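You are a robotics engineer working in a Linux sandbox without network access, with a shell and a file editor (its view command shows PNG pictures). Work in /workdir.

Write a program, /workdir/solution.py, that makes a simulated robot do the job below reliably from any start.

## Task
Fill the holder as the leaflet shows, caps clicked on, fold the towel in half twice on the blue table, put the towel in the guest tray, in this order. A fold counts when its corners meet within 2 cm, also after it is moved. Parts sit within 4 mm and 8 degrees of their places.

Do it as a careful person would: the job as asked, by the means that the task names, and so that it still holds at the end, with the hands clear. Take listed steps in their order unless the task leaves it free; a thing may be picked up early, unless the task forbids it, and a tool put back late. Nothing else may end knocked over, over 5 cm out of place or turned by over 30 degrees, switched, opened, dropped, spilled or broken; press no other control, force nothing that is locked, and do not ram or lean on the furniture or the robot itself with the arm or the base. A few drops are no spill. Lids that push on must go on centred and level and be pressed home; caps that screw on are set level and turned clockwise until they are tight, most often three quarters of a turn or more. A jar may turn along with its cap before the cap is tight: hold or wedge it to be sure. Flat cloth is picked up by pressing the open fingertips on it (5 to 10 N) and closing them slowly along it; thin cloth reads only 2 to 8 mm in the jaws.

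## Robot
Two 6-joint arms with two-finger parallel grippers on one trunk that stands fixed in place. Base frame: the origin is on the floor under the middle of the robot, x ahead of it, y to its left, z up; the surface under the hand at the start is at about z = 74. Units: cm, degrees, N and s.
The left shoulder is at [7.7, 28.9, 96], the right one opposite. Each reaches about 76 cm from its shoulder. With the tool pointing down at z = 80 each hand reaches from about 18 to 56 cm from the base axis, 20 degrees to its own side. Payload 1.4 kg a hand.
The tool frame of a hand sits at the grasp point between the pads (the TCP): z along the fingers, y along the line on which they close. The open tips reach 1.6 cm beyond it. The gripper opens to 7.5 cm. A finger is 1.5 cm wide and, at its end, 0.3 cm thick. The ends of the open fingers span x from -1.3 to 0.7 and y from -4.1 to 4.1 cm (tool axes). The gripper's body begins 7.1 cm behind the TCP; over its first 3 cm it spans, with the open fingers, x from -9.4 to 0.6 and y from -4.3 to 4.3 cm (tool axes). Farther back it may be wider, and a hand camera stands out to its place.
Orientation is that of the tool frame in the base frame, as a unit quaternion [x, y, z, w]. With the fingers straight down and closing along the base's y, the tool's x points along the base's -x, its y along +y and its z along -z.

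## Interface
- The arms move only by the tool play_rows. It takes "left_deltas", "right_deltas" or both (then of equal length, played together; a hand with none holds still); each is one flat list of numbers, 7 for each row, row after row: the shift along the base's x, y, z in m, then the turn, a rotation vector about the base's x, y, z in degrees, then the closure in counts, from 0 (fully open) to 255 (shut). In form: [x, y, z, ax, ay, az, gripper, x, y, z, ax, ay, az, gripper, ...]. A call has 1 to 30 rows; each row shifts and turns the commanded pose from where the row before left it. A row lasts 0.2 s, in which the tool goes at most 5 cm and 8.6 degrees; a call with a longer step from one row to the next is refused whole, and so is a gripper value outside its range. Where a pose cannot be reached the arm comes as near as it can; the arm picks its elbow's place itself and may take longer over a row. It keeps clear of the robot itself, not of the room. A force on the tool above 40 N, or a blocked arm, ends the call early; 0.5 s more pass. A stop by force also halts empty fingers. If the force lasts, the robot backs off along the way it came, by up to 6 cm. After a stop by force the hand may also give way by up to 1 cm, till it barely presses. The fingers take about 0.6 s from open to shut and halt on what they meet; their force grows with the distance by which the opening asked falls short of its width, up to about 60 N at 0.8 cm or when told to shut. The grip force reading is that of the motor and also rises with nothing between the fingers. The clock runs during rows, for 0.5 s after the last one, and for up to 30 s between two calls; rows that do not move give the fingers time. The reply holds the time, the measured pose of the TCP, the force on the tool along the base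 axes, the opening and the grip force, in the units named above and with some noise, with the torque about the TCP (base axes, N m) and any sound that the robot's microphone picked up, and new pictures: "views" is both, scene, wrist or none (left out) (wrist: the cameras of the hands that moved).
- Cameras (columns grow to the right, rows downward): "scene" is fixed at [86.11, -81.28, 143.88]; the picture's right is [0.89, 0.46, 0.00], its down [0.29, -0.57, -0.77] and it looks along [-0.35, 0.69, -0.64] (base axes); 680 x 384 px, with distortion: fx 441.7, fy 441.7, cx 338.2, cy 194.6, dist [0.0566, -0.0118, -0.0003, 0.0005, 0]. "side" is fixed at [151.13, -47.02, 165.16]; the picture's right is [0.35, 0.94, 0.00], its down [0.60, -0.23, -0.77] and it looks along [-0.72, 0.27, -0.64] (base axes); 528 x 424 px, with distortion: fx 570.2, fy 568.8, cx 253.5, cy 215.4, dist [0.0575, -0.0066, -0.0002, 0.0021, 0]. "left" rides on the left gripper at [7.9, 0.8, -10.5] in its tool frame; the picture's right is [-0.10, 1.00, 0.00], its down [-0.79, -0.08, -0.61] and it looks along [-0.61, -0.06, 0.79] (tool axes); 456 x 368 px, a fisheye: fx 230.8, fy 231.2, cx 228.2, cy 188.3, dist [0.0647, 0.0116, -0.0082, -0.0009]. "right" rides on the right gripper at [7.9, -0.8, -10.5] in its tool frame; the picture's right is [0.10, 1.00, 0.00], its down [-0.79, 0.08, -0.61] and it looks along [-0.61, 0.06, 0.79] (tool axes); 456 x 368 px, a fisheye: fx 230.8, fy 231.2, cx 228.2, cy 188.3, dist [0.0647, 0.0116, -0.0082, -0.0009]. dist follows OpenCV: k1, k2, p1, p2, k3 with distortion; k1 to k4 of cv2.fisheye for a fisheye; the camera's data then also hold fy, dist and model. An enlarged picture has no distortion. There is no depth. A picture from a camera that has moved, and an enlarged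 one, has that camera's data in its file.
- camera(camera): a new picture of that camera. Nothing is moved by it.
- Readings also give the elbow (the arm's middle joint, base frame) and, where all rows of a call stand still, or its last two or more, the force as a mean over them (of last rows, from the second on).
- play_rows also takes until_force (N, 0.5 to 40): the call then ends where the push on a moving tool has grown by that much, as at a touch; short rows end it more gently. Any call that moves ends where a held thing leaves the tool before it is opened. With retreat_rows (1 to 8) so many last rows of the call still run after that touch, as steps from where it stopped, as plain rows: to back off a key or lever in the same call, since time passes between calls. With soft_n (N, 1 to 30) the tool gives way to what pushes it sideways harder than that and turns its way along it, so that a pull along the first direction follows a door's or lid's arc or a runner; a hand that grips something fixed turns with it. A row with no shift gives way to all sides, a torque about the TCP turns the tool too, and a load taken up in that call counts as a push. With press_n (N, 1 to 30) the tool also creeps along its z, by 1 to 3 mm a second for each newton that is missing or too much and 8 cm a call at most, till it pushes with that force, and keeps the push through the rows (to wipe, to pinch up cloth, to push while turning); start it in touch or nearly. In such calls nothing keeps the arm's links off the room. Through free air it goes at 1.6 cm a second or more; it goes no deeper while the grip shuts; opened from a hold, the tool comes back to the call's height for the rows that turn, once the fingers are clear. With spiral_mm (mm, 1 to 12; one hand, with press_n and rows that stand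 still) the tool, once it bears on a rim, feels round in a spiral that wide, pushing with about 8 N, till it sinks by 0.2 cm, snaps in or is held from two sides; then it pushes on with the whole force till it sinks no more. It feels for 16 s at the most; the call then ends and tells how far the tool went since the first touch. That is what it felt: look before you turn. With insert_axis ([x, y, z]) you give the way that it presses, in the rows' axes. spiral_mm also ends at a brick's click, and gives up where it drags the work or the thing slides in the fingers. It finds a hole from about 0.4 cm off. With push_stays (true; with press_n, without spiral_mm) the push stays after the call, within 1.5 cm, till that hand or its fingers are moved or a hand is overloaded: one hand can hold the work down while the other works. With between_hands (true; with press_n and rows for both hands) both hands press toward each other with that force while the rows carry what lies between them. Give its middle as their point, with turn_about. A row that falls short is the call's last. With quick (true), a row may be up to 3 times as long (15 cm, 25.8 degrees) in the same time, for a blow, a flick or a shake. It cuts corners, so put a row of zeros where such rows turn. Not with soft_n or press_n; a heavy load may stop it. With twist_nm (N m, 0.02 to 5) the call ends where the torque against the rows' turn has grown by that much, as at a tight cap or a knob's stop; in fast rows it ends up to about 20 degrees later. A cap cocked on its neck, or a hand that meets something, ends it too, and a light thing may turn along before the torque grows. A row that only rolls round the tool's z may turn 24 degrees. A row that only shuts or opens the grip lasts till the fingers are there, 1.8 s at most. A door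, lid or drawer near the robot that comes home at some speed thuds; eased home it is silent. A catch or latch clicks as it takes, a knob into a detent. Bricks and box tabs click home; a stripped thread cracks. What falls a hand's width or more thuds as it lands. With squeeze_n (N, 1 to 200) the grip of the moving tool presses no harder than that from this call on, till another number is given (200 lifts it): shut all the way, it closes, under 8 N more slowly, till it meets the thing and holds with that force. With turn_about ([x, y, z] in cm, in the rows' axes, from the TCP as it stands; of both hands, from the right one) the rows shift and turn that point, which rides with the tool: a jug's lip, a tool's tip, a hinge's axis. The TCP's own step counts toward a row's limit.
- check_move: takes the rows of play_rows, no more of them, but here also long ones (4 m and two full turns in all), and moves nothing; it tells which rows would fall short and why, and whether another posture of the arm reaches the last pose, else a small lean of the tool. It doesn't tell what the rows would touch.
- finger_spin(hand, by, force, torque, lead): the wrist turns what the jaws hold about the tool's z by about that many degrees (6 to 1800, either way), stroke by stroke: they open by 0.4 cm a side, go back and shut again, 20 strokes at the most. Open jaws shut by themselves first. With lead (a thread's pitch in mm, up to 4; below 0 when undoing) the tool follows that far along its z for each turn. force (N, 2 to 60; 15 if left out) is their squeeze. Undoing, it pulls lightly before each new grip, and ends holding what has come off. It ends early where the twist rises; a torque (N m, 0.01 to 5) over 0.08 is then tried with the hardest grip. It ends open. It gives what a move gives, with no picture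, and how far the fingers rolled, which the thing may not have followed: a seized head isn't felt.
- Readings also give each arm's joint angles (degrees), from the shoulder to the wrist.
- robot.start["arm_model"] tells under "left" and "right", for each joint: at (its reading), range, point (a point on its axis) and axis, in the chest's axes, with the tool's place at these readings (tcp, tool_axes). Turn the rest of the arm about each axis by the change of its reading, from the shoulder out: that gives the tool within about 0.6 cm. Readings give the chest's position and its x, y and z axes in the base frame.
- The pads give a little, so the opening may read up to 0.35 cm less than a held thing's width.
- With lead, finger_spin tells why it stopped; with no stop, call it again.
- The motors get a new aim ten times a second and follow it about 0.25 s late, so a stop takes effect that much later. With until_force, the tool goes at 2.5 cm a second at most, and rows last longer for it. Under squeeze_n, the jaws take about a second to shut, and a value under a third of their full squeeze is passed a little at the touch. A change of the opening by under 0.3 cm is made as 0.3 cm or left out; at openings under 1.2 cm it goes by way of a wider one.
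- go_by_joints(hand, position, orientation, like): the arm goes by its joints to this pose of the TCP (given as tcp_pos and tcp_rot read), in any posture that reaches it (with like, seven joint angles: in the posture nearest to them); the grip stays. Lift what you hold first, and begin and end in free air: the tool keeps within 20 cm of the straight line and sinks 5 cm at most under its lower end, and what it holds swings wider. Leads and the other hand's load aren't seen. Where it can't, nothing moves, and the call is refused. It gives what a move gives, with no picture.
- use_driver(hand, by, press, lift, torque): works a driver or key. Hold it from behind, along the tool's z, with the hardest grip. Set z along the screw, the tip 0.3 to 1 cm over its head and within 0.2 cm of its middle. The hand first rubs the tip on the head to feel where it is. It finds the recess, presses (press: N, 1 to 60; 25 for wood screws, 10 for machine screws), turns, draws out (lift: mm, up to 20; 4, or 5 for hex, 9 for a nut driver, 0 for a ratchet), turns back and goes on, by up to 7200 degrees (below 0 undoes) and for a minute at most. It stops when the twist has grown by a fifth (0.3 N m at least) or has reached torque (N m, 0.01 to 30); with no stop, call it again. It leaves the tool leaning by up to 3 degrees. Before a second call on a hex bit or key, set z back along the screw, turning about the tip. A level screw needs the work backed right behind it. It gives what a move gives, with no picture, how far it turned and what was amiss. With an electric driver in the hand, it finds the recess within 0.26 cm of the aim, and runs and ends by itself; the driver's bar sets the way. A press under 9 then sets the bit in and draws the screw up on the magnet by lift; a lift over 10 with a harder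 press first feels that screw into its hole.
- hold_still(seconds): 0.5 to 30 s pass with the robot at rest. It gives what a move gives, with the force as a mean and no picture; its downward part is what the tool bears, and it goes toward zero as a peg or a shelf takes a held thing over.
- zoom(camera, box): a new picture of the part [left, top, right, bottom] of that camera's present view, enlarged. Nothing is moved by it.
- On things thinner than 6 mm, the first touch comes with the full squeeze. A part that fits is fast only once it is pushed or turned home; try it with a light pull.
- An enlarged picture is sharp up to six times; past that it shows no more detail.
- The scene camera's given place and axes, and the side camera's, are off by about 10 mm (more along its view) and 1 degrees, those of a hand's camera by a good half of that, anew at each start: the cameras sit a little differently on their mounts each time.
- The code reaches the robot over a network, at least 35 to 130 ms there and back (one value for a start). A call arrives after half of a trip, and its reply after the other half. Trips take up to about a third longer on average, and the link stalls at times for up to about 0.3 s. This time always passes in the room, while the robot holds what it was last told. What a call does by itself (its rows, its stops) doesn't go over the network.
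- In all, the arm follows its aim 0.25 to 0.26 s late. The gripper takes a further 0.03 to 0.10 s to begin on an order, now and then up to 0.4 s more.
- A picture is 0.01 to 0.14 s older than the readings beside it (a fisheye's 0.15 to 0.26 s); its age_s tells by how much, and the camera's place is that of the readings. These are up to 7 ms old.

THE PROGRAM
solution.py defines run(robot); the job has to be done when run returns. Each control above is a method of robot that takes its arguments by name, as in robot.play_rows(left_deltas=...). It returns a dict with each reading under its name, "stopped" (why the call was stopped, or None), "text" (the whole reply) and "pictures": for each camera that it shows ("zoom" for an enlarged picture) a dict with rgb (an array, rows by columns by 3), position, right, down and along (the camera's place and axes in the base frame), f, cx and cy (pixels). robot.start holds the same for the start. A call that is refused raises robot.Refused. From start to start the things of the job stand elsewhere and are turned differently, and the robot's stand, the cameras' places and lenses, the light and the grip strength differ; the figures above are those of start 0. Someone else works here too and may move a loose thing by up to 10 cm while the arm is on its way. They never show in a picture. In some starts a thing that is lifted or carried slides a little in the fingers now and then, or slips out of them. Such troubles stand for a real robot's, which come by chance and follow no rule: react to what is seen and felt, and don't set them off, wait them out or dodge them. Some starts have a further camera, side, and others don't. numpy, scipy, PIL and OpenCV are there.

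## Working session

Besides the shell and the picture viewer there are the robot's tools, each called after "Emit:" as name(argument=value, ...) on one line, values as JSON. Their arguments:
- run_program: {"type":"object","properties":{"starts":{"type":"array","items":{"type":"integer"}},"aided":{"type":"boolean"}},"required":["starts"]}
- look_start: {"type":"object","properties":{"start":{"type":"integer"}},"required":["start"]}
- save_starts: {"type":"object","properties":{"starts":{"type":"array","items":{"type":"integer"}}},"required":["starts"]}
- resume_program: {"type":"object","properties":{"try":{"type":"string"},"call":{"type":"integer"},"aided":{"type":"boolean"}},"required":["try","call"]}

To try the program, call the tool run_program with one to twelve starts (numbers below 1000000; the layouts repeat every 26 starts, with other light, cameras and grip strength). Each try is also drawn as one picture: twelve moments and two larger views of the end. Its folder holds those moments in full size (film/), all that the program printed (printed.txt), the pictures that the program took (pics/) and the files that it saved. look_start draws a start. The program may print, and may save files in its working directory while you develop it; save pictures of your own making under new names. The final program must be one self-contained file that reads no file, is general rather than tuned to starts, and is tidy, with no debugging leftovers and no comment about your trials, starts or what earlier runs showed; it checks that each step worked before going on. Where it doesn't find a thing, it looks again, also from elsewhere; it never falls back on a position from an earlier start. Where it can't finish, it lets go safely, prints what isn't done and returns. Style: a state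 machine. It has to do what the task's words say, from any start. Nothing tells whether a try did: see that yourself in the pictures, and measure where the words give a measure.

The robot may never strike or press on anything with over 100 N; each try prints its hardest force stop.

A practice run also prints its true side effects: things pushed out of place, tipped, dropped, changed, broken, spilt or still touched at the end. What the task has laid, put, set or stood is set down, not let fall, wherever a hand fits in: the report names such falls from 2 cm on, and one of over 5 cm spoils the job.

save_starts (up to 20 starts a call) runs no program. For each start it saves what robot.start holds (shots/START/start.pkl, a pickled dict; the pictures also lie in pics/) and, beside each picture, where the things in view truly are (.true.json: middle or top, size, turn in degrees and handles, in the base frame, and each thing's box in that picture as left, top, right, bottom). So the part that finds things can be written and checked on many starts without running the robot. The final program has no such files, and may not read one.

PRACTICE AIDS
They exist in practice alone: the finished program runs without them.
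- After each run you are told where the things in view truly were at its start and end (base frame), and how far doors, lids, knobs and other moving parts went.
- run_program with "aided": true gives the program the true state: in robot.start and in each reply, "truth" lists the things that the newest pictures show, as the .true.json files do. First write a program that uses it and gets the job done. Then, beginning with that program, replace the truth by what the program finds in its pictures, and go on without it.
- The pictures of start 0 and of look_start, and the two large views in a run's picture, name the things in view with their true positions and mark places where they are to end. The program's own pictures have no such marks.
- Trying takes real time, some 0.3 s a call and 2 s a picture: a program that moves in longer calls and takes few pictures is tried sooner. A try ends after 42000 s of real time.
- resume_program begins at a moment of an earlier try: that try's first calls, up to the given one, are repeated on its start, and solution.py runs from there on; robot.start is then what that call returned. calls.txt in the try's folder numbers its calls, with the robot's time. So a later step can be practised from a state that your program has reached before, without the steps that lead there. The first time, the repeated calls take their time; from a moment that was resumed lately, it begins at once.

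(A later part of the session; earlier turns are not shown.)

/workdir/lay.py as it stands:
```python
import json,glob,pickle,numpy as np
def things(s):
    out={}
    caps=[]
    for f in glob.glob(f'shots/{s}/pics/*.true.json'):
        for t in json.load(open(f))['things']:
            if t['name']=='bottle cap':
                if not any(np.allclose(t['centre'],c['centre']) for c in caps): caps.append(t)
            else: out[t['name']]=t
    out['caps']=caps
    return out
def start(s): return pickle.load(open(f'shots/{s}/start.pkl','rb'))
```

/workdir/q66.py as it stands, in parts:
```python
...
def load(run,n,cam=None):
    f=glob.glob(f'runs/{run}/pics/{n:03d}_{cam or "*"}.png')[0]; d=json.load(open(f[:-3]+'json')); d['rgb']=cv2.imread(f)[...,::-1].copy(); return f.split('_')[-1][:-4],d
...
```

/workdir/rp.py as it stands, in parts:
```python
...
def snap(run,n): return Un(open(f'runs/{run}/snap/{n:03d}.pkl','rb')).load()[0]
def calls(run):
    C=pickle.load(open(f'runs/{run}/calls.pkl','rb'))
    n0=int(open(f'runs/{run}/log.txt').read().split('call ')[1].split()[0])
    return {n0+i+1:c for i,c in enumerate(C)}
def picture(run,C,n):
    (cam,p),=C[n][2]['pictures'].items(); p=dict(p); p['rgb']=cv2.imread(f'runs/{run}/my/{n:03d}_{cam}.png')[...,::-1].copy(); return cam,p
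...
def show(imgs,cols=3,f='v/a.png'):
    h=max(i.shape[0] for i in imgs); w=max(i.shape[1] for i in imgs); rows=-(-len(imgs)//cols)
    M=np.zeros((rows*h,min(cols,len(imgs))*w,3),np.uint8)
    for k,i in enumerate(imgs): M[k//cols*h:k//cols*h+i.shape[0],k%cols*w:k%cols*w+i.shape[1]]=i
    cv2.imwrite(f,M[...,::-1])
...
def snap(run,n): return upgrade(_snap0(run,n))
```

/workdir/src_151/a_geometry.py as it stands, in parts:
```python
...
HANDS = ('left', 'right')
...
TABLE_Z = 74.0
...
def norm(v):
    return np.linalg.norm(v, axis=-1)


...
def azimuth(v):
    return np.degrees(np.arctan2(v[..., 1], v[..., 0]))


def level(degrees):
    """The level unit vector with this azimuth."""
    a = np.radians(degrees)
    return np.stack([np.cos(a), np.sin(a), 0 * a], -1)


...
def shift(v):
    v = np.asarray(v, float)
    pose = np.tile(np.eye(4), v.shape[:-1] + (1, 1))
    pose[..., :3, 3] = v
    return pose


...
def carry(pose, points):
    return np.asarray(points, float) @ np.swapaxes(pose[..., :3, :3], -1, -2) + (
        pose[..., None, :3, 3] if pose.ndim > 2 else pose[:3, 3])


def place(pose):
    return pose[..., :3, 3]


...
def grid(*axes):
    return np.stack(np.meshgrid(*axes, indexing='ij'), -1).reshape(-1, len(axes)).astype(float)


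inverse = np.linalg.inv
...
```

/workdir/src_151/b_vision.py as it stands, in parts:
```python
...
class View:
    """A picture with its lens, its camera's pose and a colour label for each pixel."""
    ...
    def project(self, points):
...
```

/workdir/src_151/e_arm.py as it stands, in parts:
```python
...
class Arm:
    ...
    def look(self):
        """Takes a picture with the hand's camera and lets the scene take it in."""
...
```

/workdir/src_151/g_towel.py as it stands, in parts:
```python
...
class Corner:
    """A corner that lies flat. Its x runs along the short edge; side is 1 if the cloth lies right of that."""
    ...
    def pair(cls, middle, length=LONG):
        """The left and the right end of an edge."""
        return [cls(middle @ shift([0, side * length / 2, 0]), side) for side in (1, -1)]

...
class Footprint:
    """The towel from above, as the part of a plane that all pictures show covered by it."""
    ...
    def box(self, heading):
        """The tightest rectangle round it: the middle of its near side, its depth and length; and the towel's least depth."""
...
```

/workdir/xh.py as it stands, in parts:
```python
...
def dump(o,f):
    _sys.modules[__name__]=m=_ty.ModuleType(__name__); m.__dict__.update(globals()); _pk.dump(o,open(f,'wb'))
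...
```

```bash
cd /workdir && grep -l -i "stripe\|white" q4[0-9].py q5[0-9].py q6[0-9].py; for f in q4[4-9].py q5[0-9].py; do echo "== $f $(stat -c %y $f | cut -c12-16)"; head -c 420 $f | tail -c 400; echo; done 2>/dev/null | cut -c1-220 | head -120
```

```text
q60.py
== q44.py 15:47
 s in map(int,sys.argv[1:]):
    job,W=mockjob(s); arms=job.arms; sc=job.scene; sc.things=[]
    for a in arms:
        ang=a.reach(a.home)[0]
        a.__class__=type('A',(Arm,),{'angles':property(lambda self,ang=ang:ang)})
    T=lay.things(s); P=[t['centre'] for k,t in T.items() if k!='caps' and 'centre' in t and ('bottle' in k or 'talc' in k)]+[c['centre'] for c in T['caps']]
    print('layout'
== q45.py 16:10
='141_start409'
for f in sorted(glob.glob(f'runs/{run}/snap/*.pkl')):
    n=int(f[-7:-4])
    if 86<n<104: j=snap(run,n); print(n,[(j.scene.foot(t)[:2].round(1).tolist(),int(t.attitude),round(j.scene.heading(t)),round(t.support,1)) for t in j.scene.things if t.kind==PINK]); last=j
j=last; t=j.scene.loose(PINK)[0]; print('leaflet',carry(inverse(j.scene.leaflet),j.scene.foot(t)),'holder',carry(inver
== q46.py 16:15
ort time,collections
rng=np.random.default_rng(int(sys.argv[1])); R=collections.Counter(); t0=time.time()
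runs=sorted(glob.glob('runs/114_*'))+sorted(glob.glob('runs/141_*'))+sorted(glob.glob('runs/093_*'))
while time.time()-t0<70:
    run=runs[rng.integers(len(runs))][5:]
    if not os.path.exists(f'runs/{run}/log.txt'): continue
    P=[int(l.split()[3]) for l in open(f'runs/{run}/log.txt') if l.
== q47.py 16:17
after a drop: q47 RUN from count kind"""
from rp import *
import time
run,n0,cnt,kind=sys.argv[1],*map(int,sys.argv[2:5]); j=snap(run,n0); C=calls(run); sc=j.scene; t0=time.time()
for n in sorted(C):
    if n<=n0: continue
    j.link.readings.update(C[n][2])
    if C[n][0]=='camera':
        cam,p=picture(run,C,n); j.arms[cam=='right'].take_in(p); cnt-=1
        tr=[(t['centre'],t.get('tilt')) for
== q48.py 16:29
='141_start401'; j=snap(run,265); C=calls(run); sc=j.scene; A=[];B=[]; kind=5
for n in sorted(C):
    if n<=265 or n>289: continue
    j.link.readings.update(C[n][2])
    if C[n][0]=='camera':
        cam,p=picture(run,C,n); v=j.arms[cam=='right'].take_in(p); c=np.array([28.4, 41.7, 75.3] if cam=='left' else [30.9,10.1,74.8]); u=v.project(c).astype(int); w=np.s_[max(0,u[1]-55):u[1]+55,u[0]-55:u[0]
== q49.py 16:19
ort time,collections
out=[]; t0=time.time()
runs=[r[5:] for p in sys.argv[1:] for r in sorted(glob.glob('runs/%s*'%p))]
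for run in runs:
    if 'left the tool' not in open(f'runs/{run}/printed.txt').read() or not os.path.exists(f'runs/{run}/calls.pkl'): continue
    C=calls(run); S=sorted(int(os.path.basename(f)[:-4]) for f in glob.glob(f'runs/{run}/snap/[0-9]*.pkl'))
    for a,b in zip(S,S[1:]):

== q50.py 16:38
ort time,collections
rng=np.random.default_rng(int(sys.argv[1])); R=collections.Counter(); t0=time.time(); n=0
runs=sorted(glob.glob('runs/114_*'))+sorted(glob.glob('runs/141_*'))+sorted(glob.glob('runs/093_*'))
while n<int(sys.argv[2]):
    run=runs[rng.integers(len(runs))][5:]
    if not os.path.exists(f'runs/{run}/log.txt'): continue
    P=[int(l.split()[3]) for l in open(f'runs/{run}/log.txt')
== q51.py 16:54
ort time,collections
rng=np.random.default_rng(int(sys.argv[1])); R=collections.Counter(); t0=time.time(); n=0
runs=sorted(glob.glob('runs/114_*'))+sorted(glob.glob('runs/141_*'))+sorted(glob.glob('runs/093_*'))
while n<int(sys.argv[2]):
    run=runs[rng.integers(len(runs))][5:]
    if not os.path.exists(f'runs/{run}/log.txt'): continue
    P=[int(l.split()[3]) for l in open(f'runs/{run}/log.txt')
== q52.py 16:58
='093_start268'
P=[int(l.split()[3]) for l in open(f'runs/{run}/log.txt') if l.startswith('== pick')]
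j=snap(run,P[2]); sc=j.scene; t=j.way.thing
spots=grid(np.arange(24, 66, 3), np.arange(-30, 60, 3), [TABLE_Z]); room=np.minimum(sc.gap(spots + UP, [t]), sc.heap_gap(spots + UP))
for s,r in zip(spots,room):
    if r>5.5 and sc.inset(s)>4:
        o=grasp_options(j.arms,t.kind,s,MARGIN,[t],90)
     
== q53.py 18:25
ort collections
tiles=[]; R=collections.Counter()
for d in sorted(glob.glob('runs/14[12]_*')):
    run=d[5:]; C=calls(run); T=[]; per=collections.Counter()
    for n,c in C.items():
        T=c[2].get('truth') or T
        if c[0]!='camera' or n>400: continue
        for t in T:
            k=next((i for i in range(4) if NAMES[i] in t['name']),None)
            if k is None or not 85<t.get('tilt',
== q54.py 18:26
ort time
for run in sys.argv[1:]:
    n=[int(l.split()[3]) for l in open(f'runs/{run}/log.txt') if l.startswith('== choose')][-1]
    j=snap(run,n); sc=j.scene; print(run,n)
    for t in [t for k in j.wanted+[CAP] for t in sc.loose(k)]:
        for it in range(5):
            if t.kind==CAP and not j.uncapped: break
            w=plan_carry(j.arms,t,*j.target(t.kind))
            if w: print('  ',
== q55.py 18:26
ort inspect
src=inspect.getsource(rake_strokes).replace("        if room.min() <","        print(along[:2],room,end=' ')\n        if room.min() <").replace("            continue","            print();continue").replace("        for 
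== q56.py 19:07
n={}
for d in sorted(glob.glob('runs/*_start*'),reverse=True):
    lay_=int(d.split('start')[1])%26
    if lay_ in seen or lay_%2!=int(sys.argv[1]) or not os.path.exists(d+'/log.txt'): continue
    P=[int(l.split()[3]) for l in open(d+'/log.txt') if l.startswith('== pick')]
    try: j=snap(d[5:],P[0])
    except Exception: continue
    sc=j.scene
    if any(t.seated for t in sc.things): continue
 
== q57.py 19:14
 run,key in (('114_start278','way hair'),('141_start408','way hair'),('114_start290','6.15 45.71')):
    Ls=open(f'runs/{run}/log.txt').read().split('\n'); i=next(i for i,l in enumerate(Ls) if key in l); n=int(Ls[i+1].split()[3])
    j=snap(run,n); t=j.way.thing
    print(run,n,[(a.hand[0],s,round(v[0],1),v[1].round()) for (a,s),v in pick_options(j.arms,t).items()],[(a.hand[0],s) for a,s in grasp_
== q58.py 19:14
ort inspect
src=inspect.getsource(grasp_options).replace("        for index in np.argsort(-costs):","        k=np.argmax(np.minimum(things-.3,least-.1)); LOG.append((arm.hand[0],choices[usable[k]][:2].round().tolist(),round(things[k
core.LOG=[]; exec(src,core.__dict__)
for d in sorted(glob.glob('runs/*_start*'),re
```

```bash
cd /workdir && cat > q70.py <<'E'
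from rp import *
import re
S=[]
for f in sorted(glob.glob('runs/114_*/log.txt')+glob.glob('runs/147_*/log.txt')):
    t=open(f).read(); run=f.split('/')[1]
    for m in re.finditer(r'## view area \S+ views \S+ -> (stow|finish) (\[\[.*?\]\]).*\n.*\n(?:.*FINISH.*\n)?== (\w+) call (\d+)',t):
        try: j=snap(run,int(m[4]))
        except Exception as e: print(run,m[4],e); continue
        S.append((run,int(m[4]),m[1],np.array(eval(m[2])),j.towel.views,j.ends[1],j.open_side))
pickle.dump(S,open('/tmp/stacks.pkl','wb')); print(len(S))
E
python q70.py; cat > q71.py <<'E'
from rp import *
S=pickle.load(open('/tmp/stacks.pkl','rb')); T=[]
for run,n,st,c,views,end,_ in S:
    if st!='finish': continue
    d=c[:,2].argmax(); q=(carry(inverse(end.pose),c)*(1,end.side,1))[[d^1,3-(d^1),3-d,d]]
    v=views[-1]; P=carry(end.pose,grid(np.arange(-4,16,.1),np.arange(-24,3,.1),[2.7])*(1,end.side,1)).reshape(200,270,3)
    px=v.project(P).astype(np.float32); im=cv2.remap(np.ascontiguousarray(v.image),px[...,0],px[...,1],cv2.INTER_CUBIC)
    for p,col in zip(q[[0,3]],((255,0,0),(0,255,0))): cv2.circle(im,(int((p[1]+24)*10),int((p[0]+4)*10)),2,col,-1)
    cv2.putText(im,'%s %s'%(run[-3:],(q[3]-q[0])[:2].round(1)),(2,195),0,.5,(255,255,255),1); T.append(im)
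show(T,6)
E
python q71.py
```

```text
114_start271 597 [Errno 2] No such file or directory: 'runs/114_start271/snap/597.pkl'
114_start271 878 [Errno 2] No such file or directory: 'runs/114_start271/snap/878.pkl'
114_start272 432 [Errno 2] No such file or directory: 'runs/114_start272/snap/432.pkl'
114_start272 696 [Errno 2] No such file or directory: 'runs/114_start272/snap/696.pkl'
114_start272 869 [Errno 2] No such file or directory: 'runs/114_start272/snap/869.pkl'
114_start272 1054 [Errno 2] No such file or directory: 'runs/114_start272/snap/1054.pkl'
114_start274 776 [Errno 2] No such file or directory: 'runs/114_start274/snap/776.pkl'
114_start274 1008 [Errno 2] No such file or directory: 'runs/114_start274/snap/1008.pkl'
114_start276 450 [Errno 2] No such file or directory: 'runs/114_start276/snap/450.pkl'
114_start276 926 [Errno 2] No such file or directory: 'runs/114_start276/snap/926.pkl'
114_start276 1103 [Errno 2] No such file or directory: 'runs/114_start276/snap/1103.pkl'
114_start278 769 [Errno 2] No such file or directory: 'runs/114_start278/snap/769.pkl'
114_start279 612 [Errno 2] No such file or directory: 'runs/114_start279/snap/612.pkl'
114_start279 837 [Errno 2] No such file or directory: 'runs/114_start279/snap/837.pkl'
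114_start282 474 [Errno 2] No such file or directory: 'runs/114_start282/snap/474.pkl'
114_start282 725 [Errno 2] No such file or directory: 'runs/114_start282/snap/725.pkl'
114_start282 902 [Errno 2] No such file or directory: 'runs/114_start282/snap/902.pkl'
114_start282 1183 [Errno 2] No such file or directory: 'runs/114_start282/snap/1183.pkl'
114_start284 451 [Errno 2] No such file or directory: 'runs/114_start284/snap/451.pkl'
114_start284 739 [Errno 2] No such file or directory: 'runs/114_start284/snap/739.pkl'
114_start284 881 [Errno 2] No such file or directory: 'runs/114_start284/snap/881.pkl'
114_start284 1055 [Errno 2] No such file or directory: 'runs/114_start284/snap/1055.pkl'
114_start286 626 [Errno 2] No such file or directory: 'runs/114_start286/snap/626.pkl'
114_start286 772 [Errno 2] No such file or directory: 'runs/114_start286/snap/772.pkl'
114_start286 947 [Errno 2] No such file or directory: 'runs/114_start286/snap/947.pkl'
114_start290 299 [Errno 2] No such file or directory: 'runs/114_start290/snap/299.pkl'
114_start290 324 [Errno 2] No such file or directory: 'runs/114_start290/snap/324.pkl'
114_start290 861 [Errno 2] No such file or directory: 'runs/114_start290/snap/861.pkl'
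114_start290 886 [Errno 2] No such file or directory: 'runs/114_start290/snap/886.pkl'
114_start293 348 [Errno 2] No such file or directory: 'runs/114_start293/snap/348.pkl'
114_start293 374 [Errno 2] No such file or directory: 'runs/114_start293/snap/374.pkl'
114_start293 545 [Errno 2] No such file or directory: 'runs/114_start293/snap/545.pkl'
114_start293 571 [Errno 2] No such file or directory: 'runs/114_start293/snap/571.pkl'
114_start293 732 [Errno 2] No such file or directory: 'runs/114_start293/snap/732.pkl'
114_start293 939 [Errno 2] No such file or directory: 'runs/114_start293/snap/939.pkl'
114_start294 463 [Errno 2] No such file or directory: 'runs/114_start294/snap/463.pkl'
114_start294 662 [Errno 2] No such file or directory: 'runs/114_start294/snap/662.pkl'
114_start294 873 [Errno 2] No such file or directory: 'runs/114_start294/snap/873.pkl'
31Traceback (most recent call last):
  File "/workdir/q71.py", line 10, in <module>
    show(T,6)
    ~~~~^^^^^
  File "/workdir/rp.py", line 28, in show
    h=max(i.shape[0] for i in imgs); w=max(i.shape[1] for i in imgs); rows=-(-len(imgs)//cols)
ValueError: max() iterable argument is empty
```

View /workdir/v/a.png

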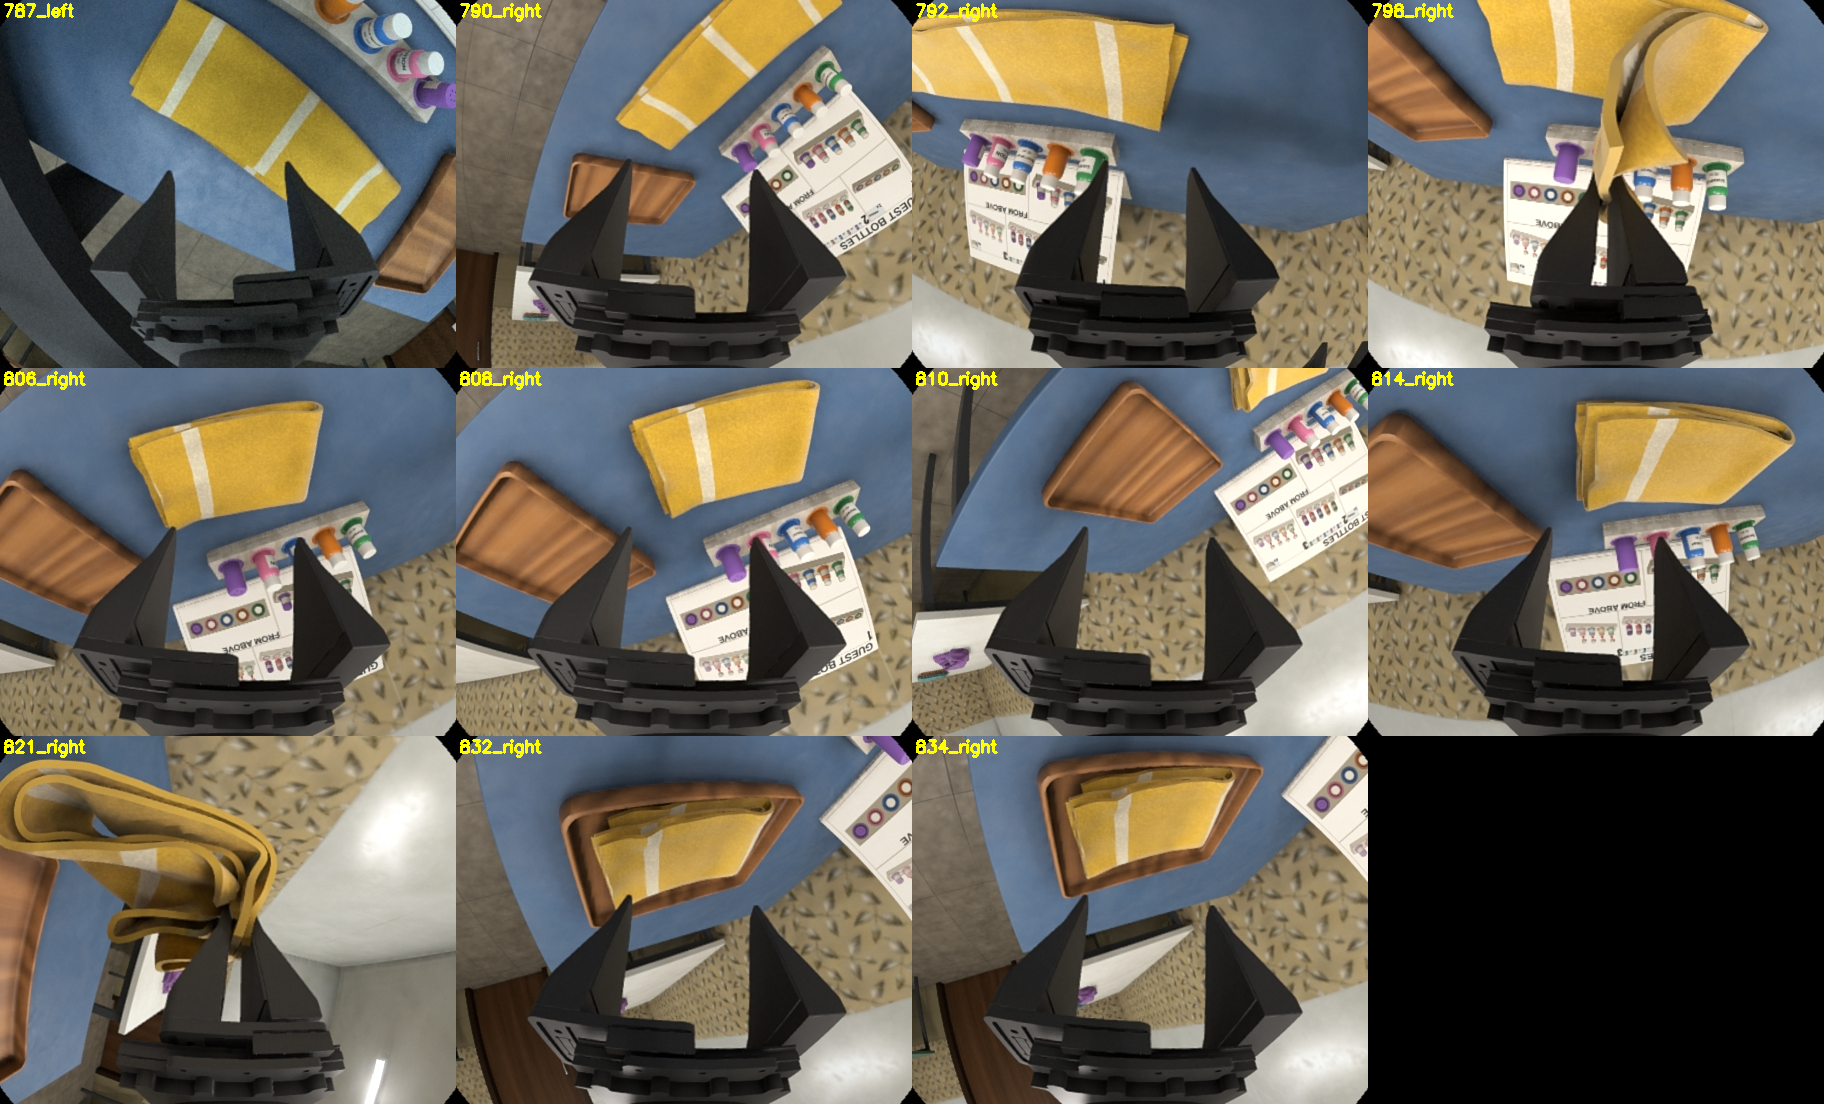

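```bash
cd /workdir && cat > q70.py <<'E'
from rp import *
import re,json
S=[]
for f in sorted(glob.glob('runs/114_*/log.txt')+glob.glob('runs/147_*/log.txt')):
    t=open(f).read(); run=f.split('/')[1]
    for m in re.finditer(r'## view area \S+ views \S+ -> (stow|finish) (\[\[.*?\]\]).*\n.*\n(?:.*FINISH.*\n)?== (\w+) call (\d+)',t):
        n=next((n for n in range(int(m[4]),int(m[4])+14) if os.path.exists(f'runs/{run}/snap/{n:03d}.pkl')),None)
        if n is None: continue
        j=snap(run,n)
        S.append((run,int(m[4]),m[1],np.array(eval(m[2])),j.towel.views,j.ends[1],j.open_side))
for b in (115,148,151):
    for l in open(f'ends{b}.txt'):
        s,r=l.split(' ',1); m,c,yaw=eval(r); c=np.array(c); run=f'{b}_start{s}'; views=[]
        F=sorted(glob.glob(f'runs/{run}/pics/*_[lr]*.png'),key=lambda f:int(os.path.basename(f).split('_')[0]))
        d=json.load(open(F[-1][:-3]+'json')); d['rgb']=cv2.imread(F[-1])[...,::-1].copy(); v=View(d); v.image=v.image.astype(np.uint8)
        fp=Footprint([v],np.array(m),TABLE_Z+2.2); h=yaw+90; h+=180*(level(h)@(m-c.mean(0))<0)
        near,depth,length,_=fp.box(h); end=min(Corner.pair(near,length),key=lambda e:norm(e.point-c.mean(0)))
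        S.append((run,0,'final',c,[v],end,h))
pickle.dump(S,open('/tmp/stacks.pkl','wb')); print(len(S))
E
python q70.py; sed -i "s/if st!='finish': continue/if st!=sys.argv[1]: continue/" q71.py; python q71.py final
```

```text
Traceback (most recent call last):
  File "/workdir/q70.py", line 15, in <module>
    d=json.load(open(F[-1][:-3]+'json')); d['rgb']=cv2.imread(F[-1])[...,::-1].copy(); v=View(d); v.image=v.image.astype(np.uint8)
                     ~^^^^
IndexError: list index out of range
Traceback (most recent call last):
  File "/workdir/q71.py", line 10, in <module>
    show(T,6)
    ~~~~^^^^^
  File "/workdir/rp.py", line 28, in show
    h=max(i.shape[0] for i in imgs); w=max(i.shape[1] for i in imgs); rows=-(-len(imgs)//cols)
ValueError: max() iterable argument is empty
```

View /workdir/v/a.png

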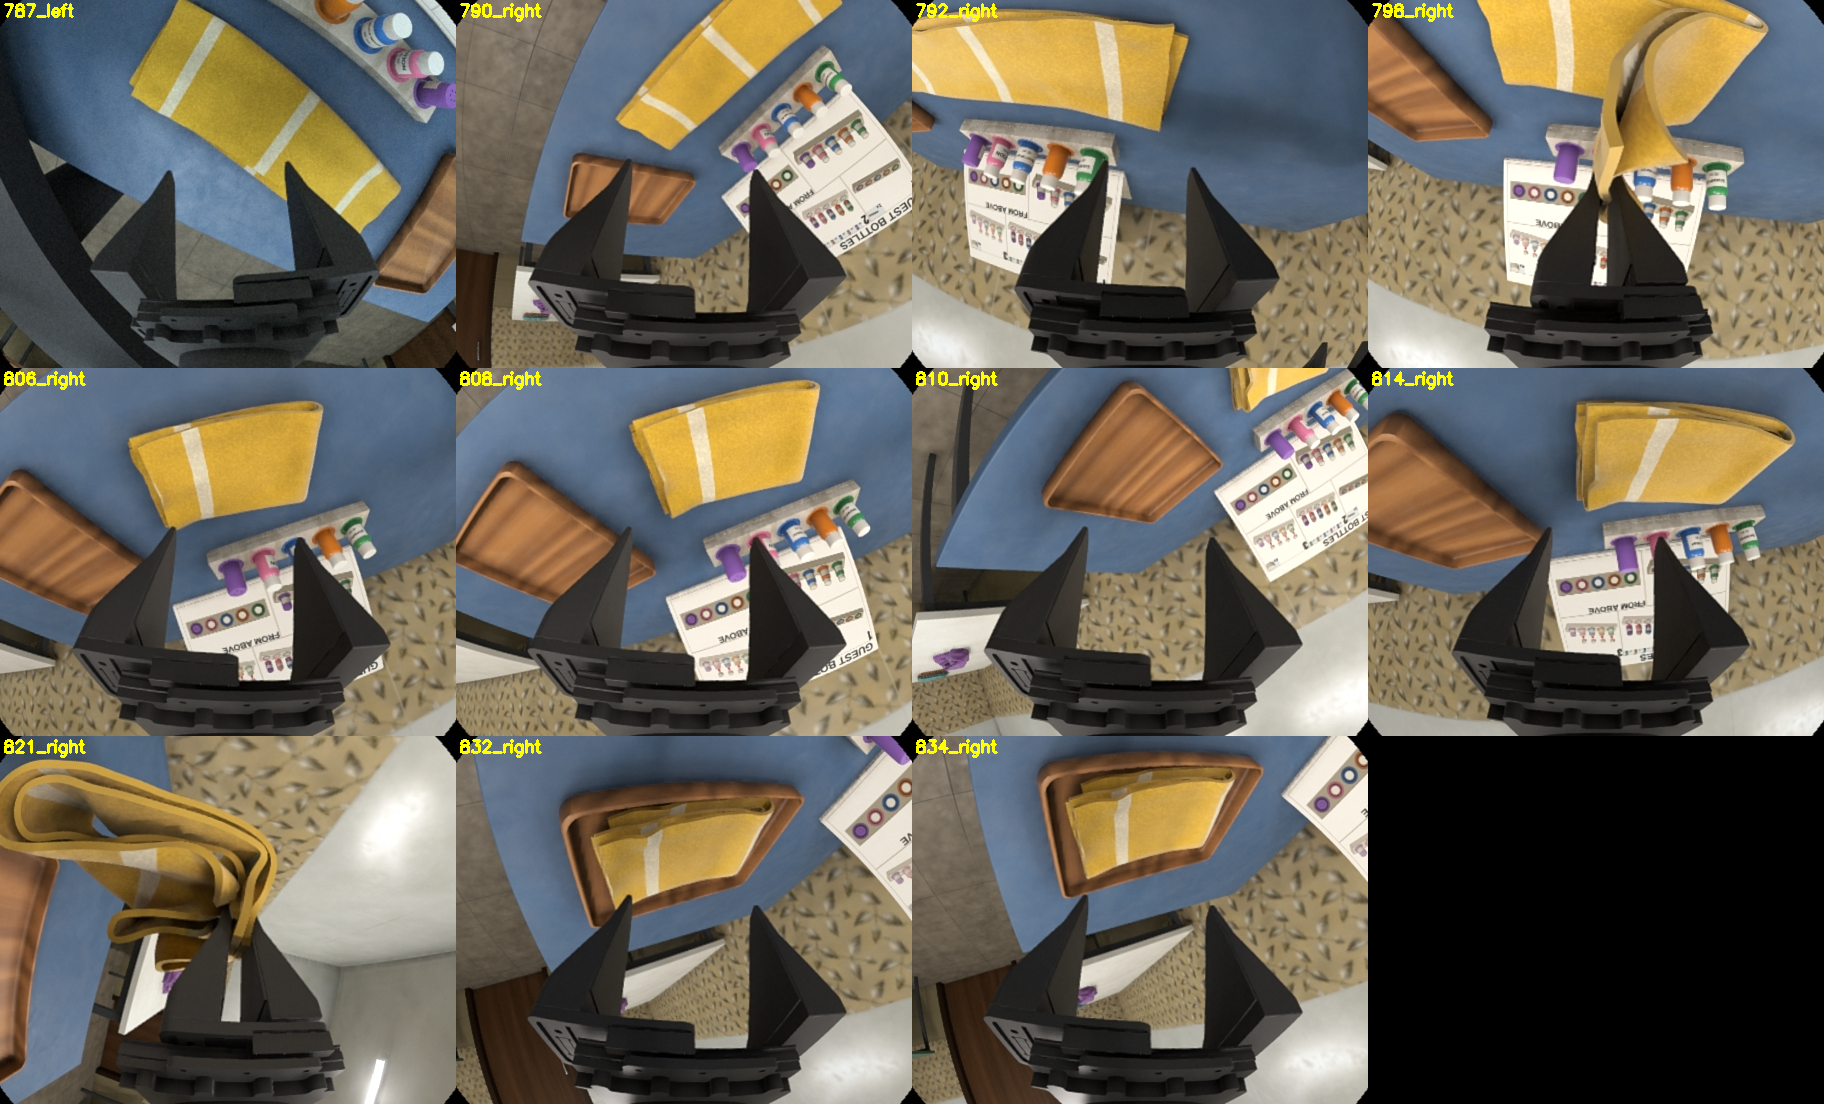

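```bash
cd /workdir && sed -i "s/^        d=json.load(open(F\[-1\]/        if not F: continue\n        d=json.load(open(F[-1]/" q70.py && python q70.py && python q71.py final && echo ok; for b in 115 138 146; do ls runs/${b}_*/pics/*.png 2>/dev/null | wc -l; done
```

```text
54
ok
0
0
0
```

View /workdir/v/a.png

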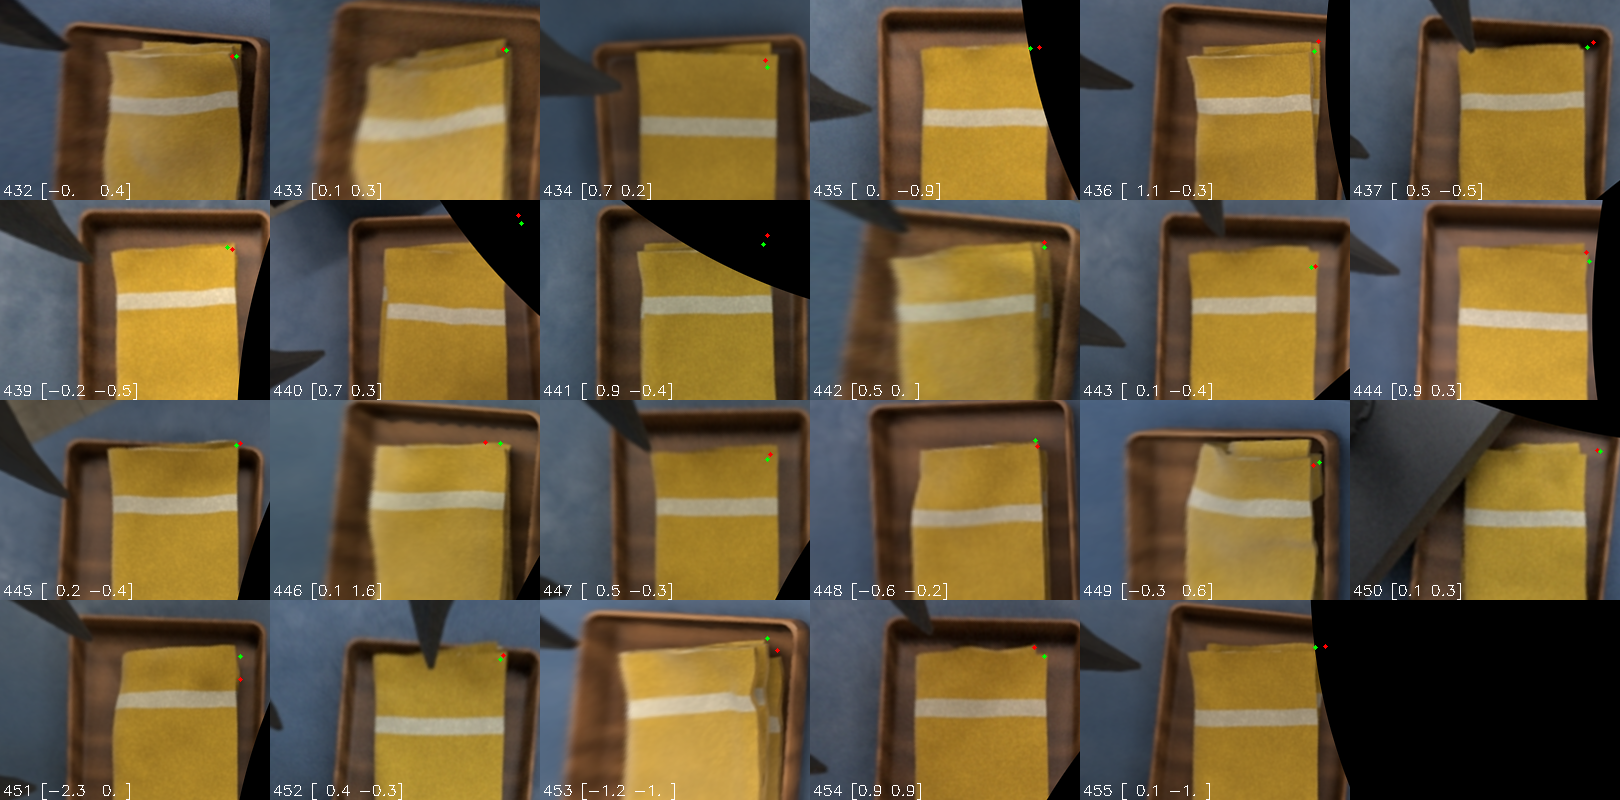

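```bash
cd /workdir && sed -n '/def take_in/,/^$/p' src/e_arm.py; sed -n '/^def look_at(/,/^def stand_off/p' src/f_holder.py src/e_arm.py | head -60; grep -n "WIDE_VIEW\|CLOSE_VIEW" src/*.py | head -4; sed -n '/^def outlooks/,/^$/p' src/*.py; sed -n '/^class View/,/def table_light/p' src/b_vision.py
```

```text
def look_at(arm, target, novelty=1.0, distances=NEAR_VIEW, axis=None):
    """Looks at a point from a posture that is near at hand yet unlike the earlier ones, and along an axis if given."""
    poses, angles = viewpoints(arm, target, distances)
    earlier = np.array([shot[1] for shot in arm.calibration.shots[arm.hand]])
    news = norm((angles[:, None] - earlier) * (1.5, 1.5, 1.5, 1, 1, 0.6)).min(1)
    sight = unit(place(poses @ shift(CAMERA_ON_TOOL)) - target)
    slant = 0 if axis is None else np.degrees(np.arccos(abs(sight @ axis)))
    for index in np.argsort(0.3 * norm(angles - arm.angles) - novelty * np.minimum(news, 70) + 2 * slant)[:3]:
        try:
            arm.route(angles[index])
        except Trouble:
            continue
        arm.travel(poses[index], FULL_OPENING if arm.load is None else None)
        return arm.look()
    return None


def look_with_either(arms, target, novelty, distances=NEAR_VIEW, axis=None):
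    """A picture of a point by the hand that is better placed for it, or none."""
    for arm in sorted(arms, key=lambda arm: abs(norm(target[:2] - arm.linkage.base[:2]) - 25)):
        if len(viewpoints(arm, target)[0]) or norm(place(arm.other.pose) - target) < 35:
            arm.other.park()
            arm.rise()
            view = look_at(arm, target, novelty, distances, axis)
            if view:
                return [view]
    return []


def grasp_on(kind, slant):
    """The tool's pose in a thing's axes: a bottle is held by its far end, a cap with the very tips."""
    flip = 180.0 * (abs(slant) > 90)
    slant = wrap(slant - flip)
    sine, cosine = np.sin(np.radians(slant)), np.cos(np.radians(slant))
    if kind == CAP:
        height, back = 0.4 + 0.65 * abs(sine) + 1.6 * cosine, 0.9 * sine
    else:
        height, back = np.where(abs(slant) > 47, 4.9, 4.3), 0.55 * sine
    middle = middle_of(kind)
    return shift(middle) @ turn(1, flip) @ tool_pose(np.stack([-back, 0 * back, height], -1) - middle, 0, slant)


def stances(arm, foot, attitude, heading=None):
    """Headings and attitudes under which a thing can be gripped; a thing yet to be laid points away."""
    around = arm.heading_to(foot) + SWIVELS
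    if attitude != 90:
        return grid(np.r_[around, 0, 90 * arm.linkage.side], [attitude])
    if heading is None:
        return np.r_[grid(around[abs(SWIVELS) < 80], [90]), grid(around[abs(SWIVELS) > 100], [-90])]
    return np.array([[heading, 90], [heading + 180, -90]])


def stand_off(kind, foot):
src/f_holder.py:11:CLOSE_VIEW, NEAR_VIEW, WIDE_VIEW = (22, 24, 27), (22, 28, 35), (28, 34, 40)
src/g_towel.py:172:            views += look_with_either(arms, target, 0.0, WIDE_VIEW, UP)
src/g_towel.py:192:    views = look_with_either(arms, place(scene.tray), 0.0, WIDE_VIEW, UP) + fixed_views(arms[0].link, scene)
src/j_job.py:94:        if not (end_unclear and look_with_either(self.arms, target, 1.0, CLOSE_VIEW, level(scene.heading(thing)))):
class View:
    """A picture with its lens, its camera's pose and a colour label for each pixel."""

    def __init__(self, picture, blue=None, into_shade=False):
        u, _, vt = np.linalg.svd(np.c_[picture['right'], picture['down'], picture['along']])
        self.given = shift(picture['position'])
        self.given[:3, :3] = u @ vt
        self.pose = self.given
        self.focal = np.array([picture['f'], picture.get('fy', picture['f'])], float)
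        self.centre = np.array([picture['cx'], picture['cy']], float)
        self.fisheye = picture.get('model') == 'fisheye'
        self.k = np.zeros(5) if picture.get('dist') is None else np.array(picture['dist'], float)
        self.image = cv2.GaussianBlur(picture['rgb'].astype(np.float32), (0, 0), 0.7)
        self.size = np.array(self.image.shape[1::-1])
        logs, light = np.log(self.image + 4), self.image.max(-1)
        chroma = logs[..., ::2] - logs[..., 1:2]
        self.blue = self.table_blue(chroma[::3, ::3].reshape(-1, 2), light[::3, ::3].ravel(), blue)
        index = np.clip((chroma - self.blue[:2]) * 64 + 128.5, 0, 255).astype(np.uint8)
        self.labels = COLOUR_TABLE[index[..., 0], index[..., 1]]
        dull = np.isin(self.labels, (WHITE, OTHER))
        usual = np.minimum(1.45 * self.table_light(light), self.blue[2]) if into_shade else self.blue[2]
        dark = (light < usual * np.where(dull, 0.62, 0.22)).astype(np.uint8)
        thick = cv2.morphologyEx(dark, cv2.MORPH_OPEN, np.ones((4, 4), np.uint8)) & dark
        if self.fisheye:
            # A small dark patch on its own is the shaded side of something white, not a part of the robot.
            _, patches, stats, _ = cv2.connectedComponentsWithStats(dark)
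            small = (stats[:, 4] < 1000) & (np.bincount(patches.ravel(), thick.ravel()) > 0)
            dark[small[patches] & (self.labels == WHITE) & (light > 0.2 * self.blue[2])] = 0
        self.labels[dark > 0] = OTHER
        self.labels[thick & dark > 0] = DARK

    @staticmethod
    def table_blue(chroma, light, known):
        """Chroma and brightness of the table in this picture: the reference for all colours."""
        guess = np.array([-0.21, 0.18, 105.0]) if known is None else known
        near = (norm(chroma - guess[:2]) < (0.2 if known is None else 0.06)) & (light > 40)
        if near.mean() < (0.03 if known is None else 0.08):
            return guess
        for _ in range(5):
            middle = np.median(chroma[near], 0)
            near = (norm(chroma - middle) < 0.09) & (light > 40)
        return np.r_[middle, np.median(light[near])]

    def table_light(self, light):
```

```bash
cd /workdir && grep -n -A14 "    def look(self" src/e_arm.py; sed -n '/^def viewpoints/,/^def look_at(/p' src/f_holder.py; grep -n -A12 "    def view(self" src/d_scene.py; sed -i "s/h=yaw+90;/h=yaw+0;/" q70.py; python - <<'E'
import numpy as np
print(open('/workdir/q70.py').read().count('h=yaw+0'))
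E
sed -n '/def table_light/,/^def /p' src/b_vision.py | sed -n 6,60p
```

```text
311:    def look(self):
312-        """Takes a picture with the hand's camera and lets the scene take it in."""
313-        calibration = self.calibration
314-        view = self.scene.view(self.hand, self.link.picture(self.hand), self.angles)
315-        self.drift = np.eye(4)
316-        if self.gap > FULL_OPENING - 0.05:
317-            calibration.add_fingertips(view, self.read_pose)
318-        covers = [] if self.load is None else hulls_of(view, shape_of(self.load.kind), self.pose @ self.grasp)
319-        view.seen = self.scene.observe(view, covers)
320-        calibration.aim(view)
321-        drift = twist(calibration.values[calibration.blocks[self.hand][calibration.DRIFT]])
322-        self.drift = view.pose @ drift @ inverse(view.pose)
323-        return view
324-
325-
def viewpoints(arm, target, distances=NEAR_VIEW):
    """Free poses, with their joint angles, from which the hand's camera sees the target past the fingers."""
    swivel, tilt, roll, distance = grid([-70, -35, 0, 35, 70], [-30, -15, 0, 20, 40], [-45, 0, 45], distances).T
    poses = tool_pose(target, arm.heading_to(target) + swivel, tilt, roll)
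    poses = poses @ shift(-CAMERA_ON_TOOL - np.outer(distance, FREE_SIGHT))
    angles, slack = arm.reach(poses)
    poses, angles = poses[slack > 4], angles[slack > 4]
    free = (arm.room(angles) > 1.5) & in_sight(poses, target)
    return poses[free], angles[free]


def look_at(arm, target, novelty=1.0, distances=NEAR_VIEW, axis=None):
268:    def view(self, camera, picture, angles=None):
269-        view = View(picture, self.blues.get(camera), self.into_shade)
270-        self.blues.setdefault(camera, view.blue)
271-        self.calibration.add_shot(camera, view, angles)
272-        return view
273-
274-    def observe(self, view, covers=()):
275-        """Takes in a picture. The covers are outlines of what the hands hold."""
276-        sightings = [sighting for kind in self.sought
277-                     for sighting in detect(view, kind, kind in self.last_known, self.may_perch)
278-                     if not any(inside(hull, sighting.pixel[None], 2)[0] for hull in covers)]
279-        self.lock_on(view, sightings)
280-        seen = self.track(view, covers)
1

    @property
    def eye(self):
        return self.pose[:3, 3]

    def scale(self, point):
        """Pixels to the cm at that point."""
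        return self.focal[0] / norm(point - self.eye)

    def project(self, points):
        local = (np.asarray(points, float) - self.eye) @ self.pose[:3, :3]
        k, side = self.k, local[..., :2]
        if self.fisheye:
            radius = norm(side) + 1e-9
            angle = np.minimum(np.arctan2(radius, local[..., 2]), 1.5)
            xy = side * (angle * np.polyval(np.r_[k[::-1], 1], angle ** 2) / radius)[..., None]
        else:
            xy = self.distort(np.clip(side / np.maximum(local[..., 2:], 1e-3), -9, 9))
        return xy * self.focal + self.centre

    def distort(self, xy):
        k, square = self.k, np.minimum((xy ** 2).sum(-1, keepdims=True), 2)
        radial = 1 + square * (k[0] + square * (k[1] + square * k[4]))
        return xy * (radial + 2 * (xy @ k[[3, 2]])[..., None]) + square * k[[3, 2]]

    def bearing(self, pixels):
        """Unit vectors in the camera's own axes."""
        seen = (np.asarray(pixels, float) - self.centre) / self.focal
        if self.fisheye:
            radius = angle = norm(seen)[..., None] + 1e-9
            for _ in range(8):
                angle = radius / np.polyval(np.r_[self.k[::-1], 1], angle ** 2)
            return np.concatenate([seen / radius * np.sin(angle), np.cos(angle)], -1)
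        xy = seen
        for _ in range(6):
            xy = xy + seen - self.distort(xy)
        return unit(np.concatenate([xy, np.ones_like(xy[..., :1])], -1))

    def ray(self, pixels):
        return self.bearing(pixels) @ self.pose[:3, :3].T

    def on_plane(self, pixels, z):
        ray = self.ray(pixels)
        return self.eye + ray * (z - self.eye[2]) / ray[..., 2:]

    @staticmethod
    def sample(image, pixels, fill=0, blend=cv2.INTER_LINEAR):
        flat = np.asarray(pixels, np.float32).reshape(-1, 2)
        rows = np.resize(flat, (len(flat) // 512 + 1, 512, 2))
        values = cv2.remap(image, rows, None, blend, borderMode=cv2.BORDER_CONSTANT, borderValue=(fill,) * 3)
        return values.reshape(-1, *image.shape[2:])[:len(flat)].reshape(np.shape(pixels)[:-1] + image.shape[2:])

    def label(self, pixels):
        return self.sample(self.labels, pixels, UNSEEN, cv2.INTER_NEAREST)
```

```bash
cd /workdir && cat > q70.py <<'E'
from rp import *
import re,json
S=[]
for f in sorted(glob.glob('runs/114_*/log.txt')):
    t=open(f).read(); run=f.split('/')[1]; C=calls(run); j=None
    for m in re.finditer(r'== view_towel call (\d+).*\n(?:[^=].*\n)*?  ## view area \S+ views \S+ -> (stow|finish) (\[\[.*?\]\]).*\n.*\n(?:.*FINISH.*\n)?== (\w+) call (\d+)',t):
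        a,b,c=int(m[1]),int(m[5]),np.array(eval(m[3]))
        if m[2]=='stow':
            if not os.path.exists(f'runs/{run}/snap/{b:03d}.pkl'): j=None; continue
            j=snap(run,b); S.append((run,b,'stow',c,j.towel.views,j.ends[1],j.open_side)); continue
        if j is None: continue
        views=[]; j.scene.into_shade=False
        for n in range(a+1,b+1):
            j.link.readings.update(C[n][2])
            if C[n][0]=='camera':
                cam,p=picture(run,C,n); j.link.picture=lambda c,p=p:p
                if cam in HANDS: v=j.arms[cam=='right'].look(); v.image=v.image.astype(np.uint8); views.append(v)
        m_=place(j.scene.tray); fp=Footprint(views,m_,TABLE_Z+2.2); h=azimuth(j.scene.tray[:3,0]); h+=180*(level(h)@(fp.middle-c.mean(0))<0)
        near,depth,length,_=fp.box(h); end=min(Corner.pair(near,length),key=lambda e:norm(e.point-c.mean(0)))
        S.append((run,b,'finish',c,views,end,h))
for b in (148,151):
    for l in open(f'ends{b}.txt'):
        s,r=l.split(' ',1); m,c,yaw=eval(r); c=np.array(c); run=f'{b}_start{s}'; views=[]
        F=sorted(glob.glob(f'runs/{run}/pics/*_[lr]*.png'),key=lambda f:int(os.path.basename(f).split('_')[0]))
        for f in F[-2:]:
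            d=json.load(open(f[:-3]+'json')); d['rgb']=cv2.imread(f)[...,::-1].copy(); v=View(d); v.image=v.image.astype(np.uint8)
            fp=Footprint([v],np.array(m),TABLE_Z+2.2); v.pose=shift((np.array(m)-fp.middle)*(1,1,0))@v.pose; views.append(v)
        fp=Footprint(views,np.array(m),TABLE_Z+2.2); h=yaw; h+=180*(level(h)@(m-c.mean(0))<0)
        near,depth,length,_=fp.box(h); end=min(Corner.pair(near,length),key=lambda e:norm(e.point-c.mean(0)))
        S.append((run,0,'final',c,views,end,h))
pickle.dump(S,open('/tmp/stacks.pkl','wb')); print(len(S))
E
python q70.py && python q71.py final && cp v/a.png v/b.png && python q71.py finish && echo ok; grep -n "TRAY_FLOOR" src/*.py | head -2
```

```text
84
ok
src/d_scene.py:20:TRAY_FLOOR = 0.5
src/j_job.py:241:            self.top = LAYER * np.clip(round(LONG * SHORT / towel.area), 2, 4) + TRAY_FLOOR * in_tray
```

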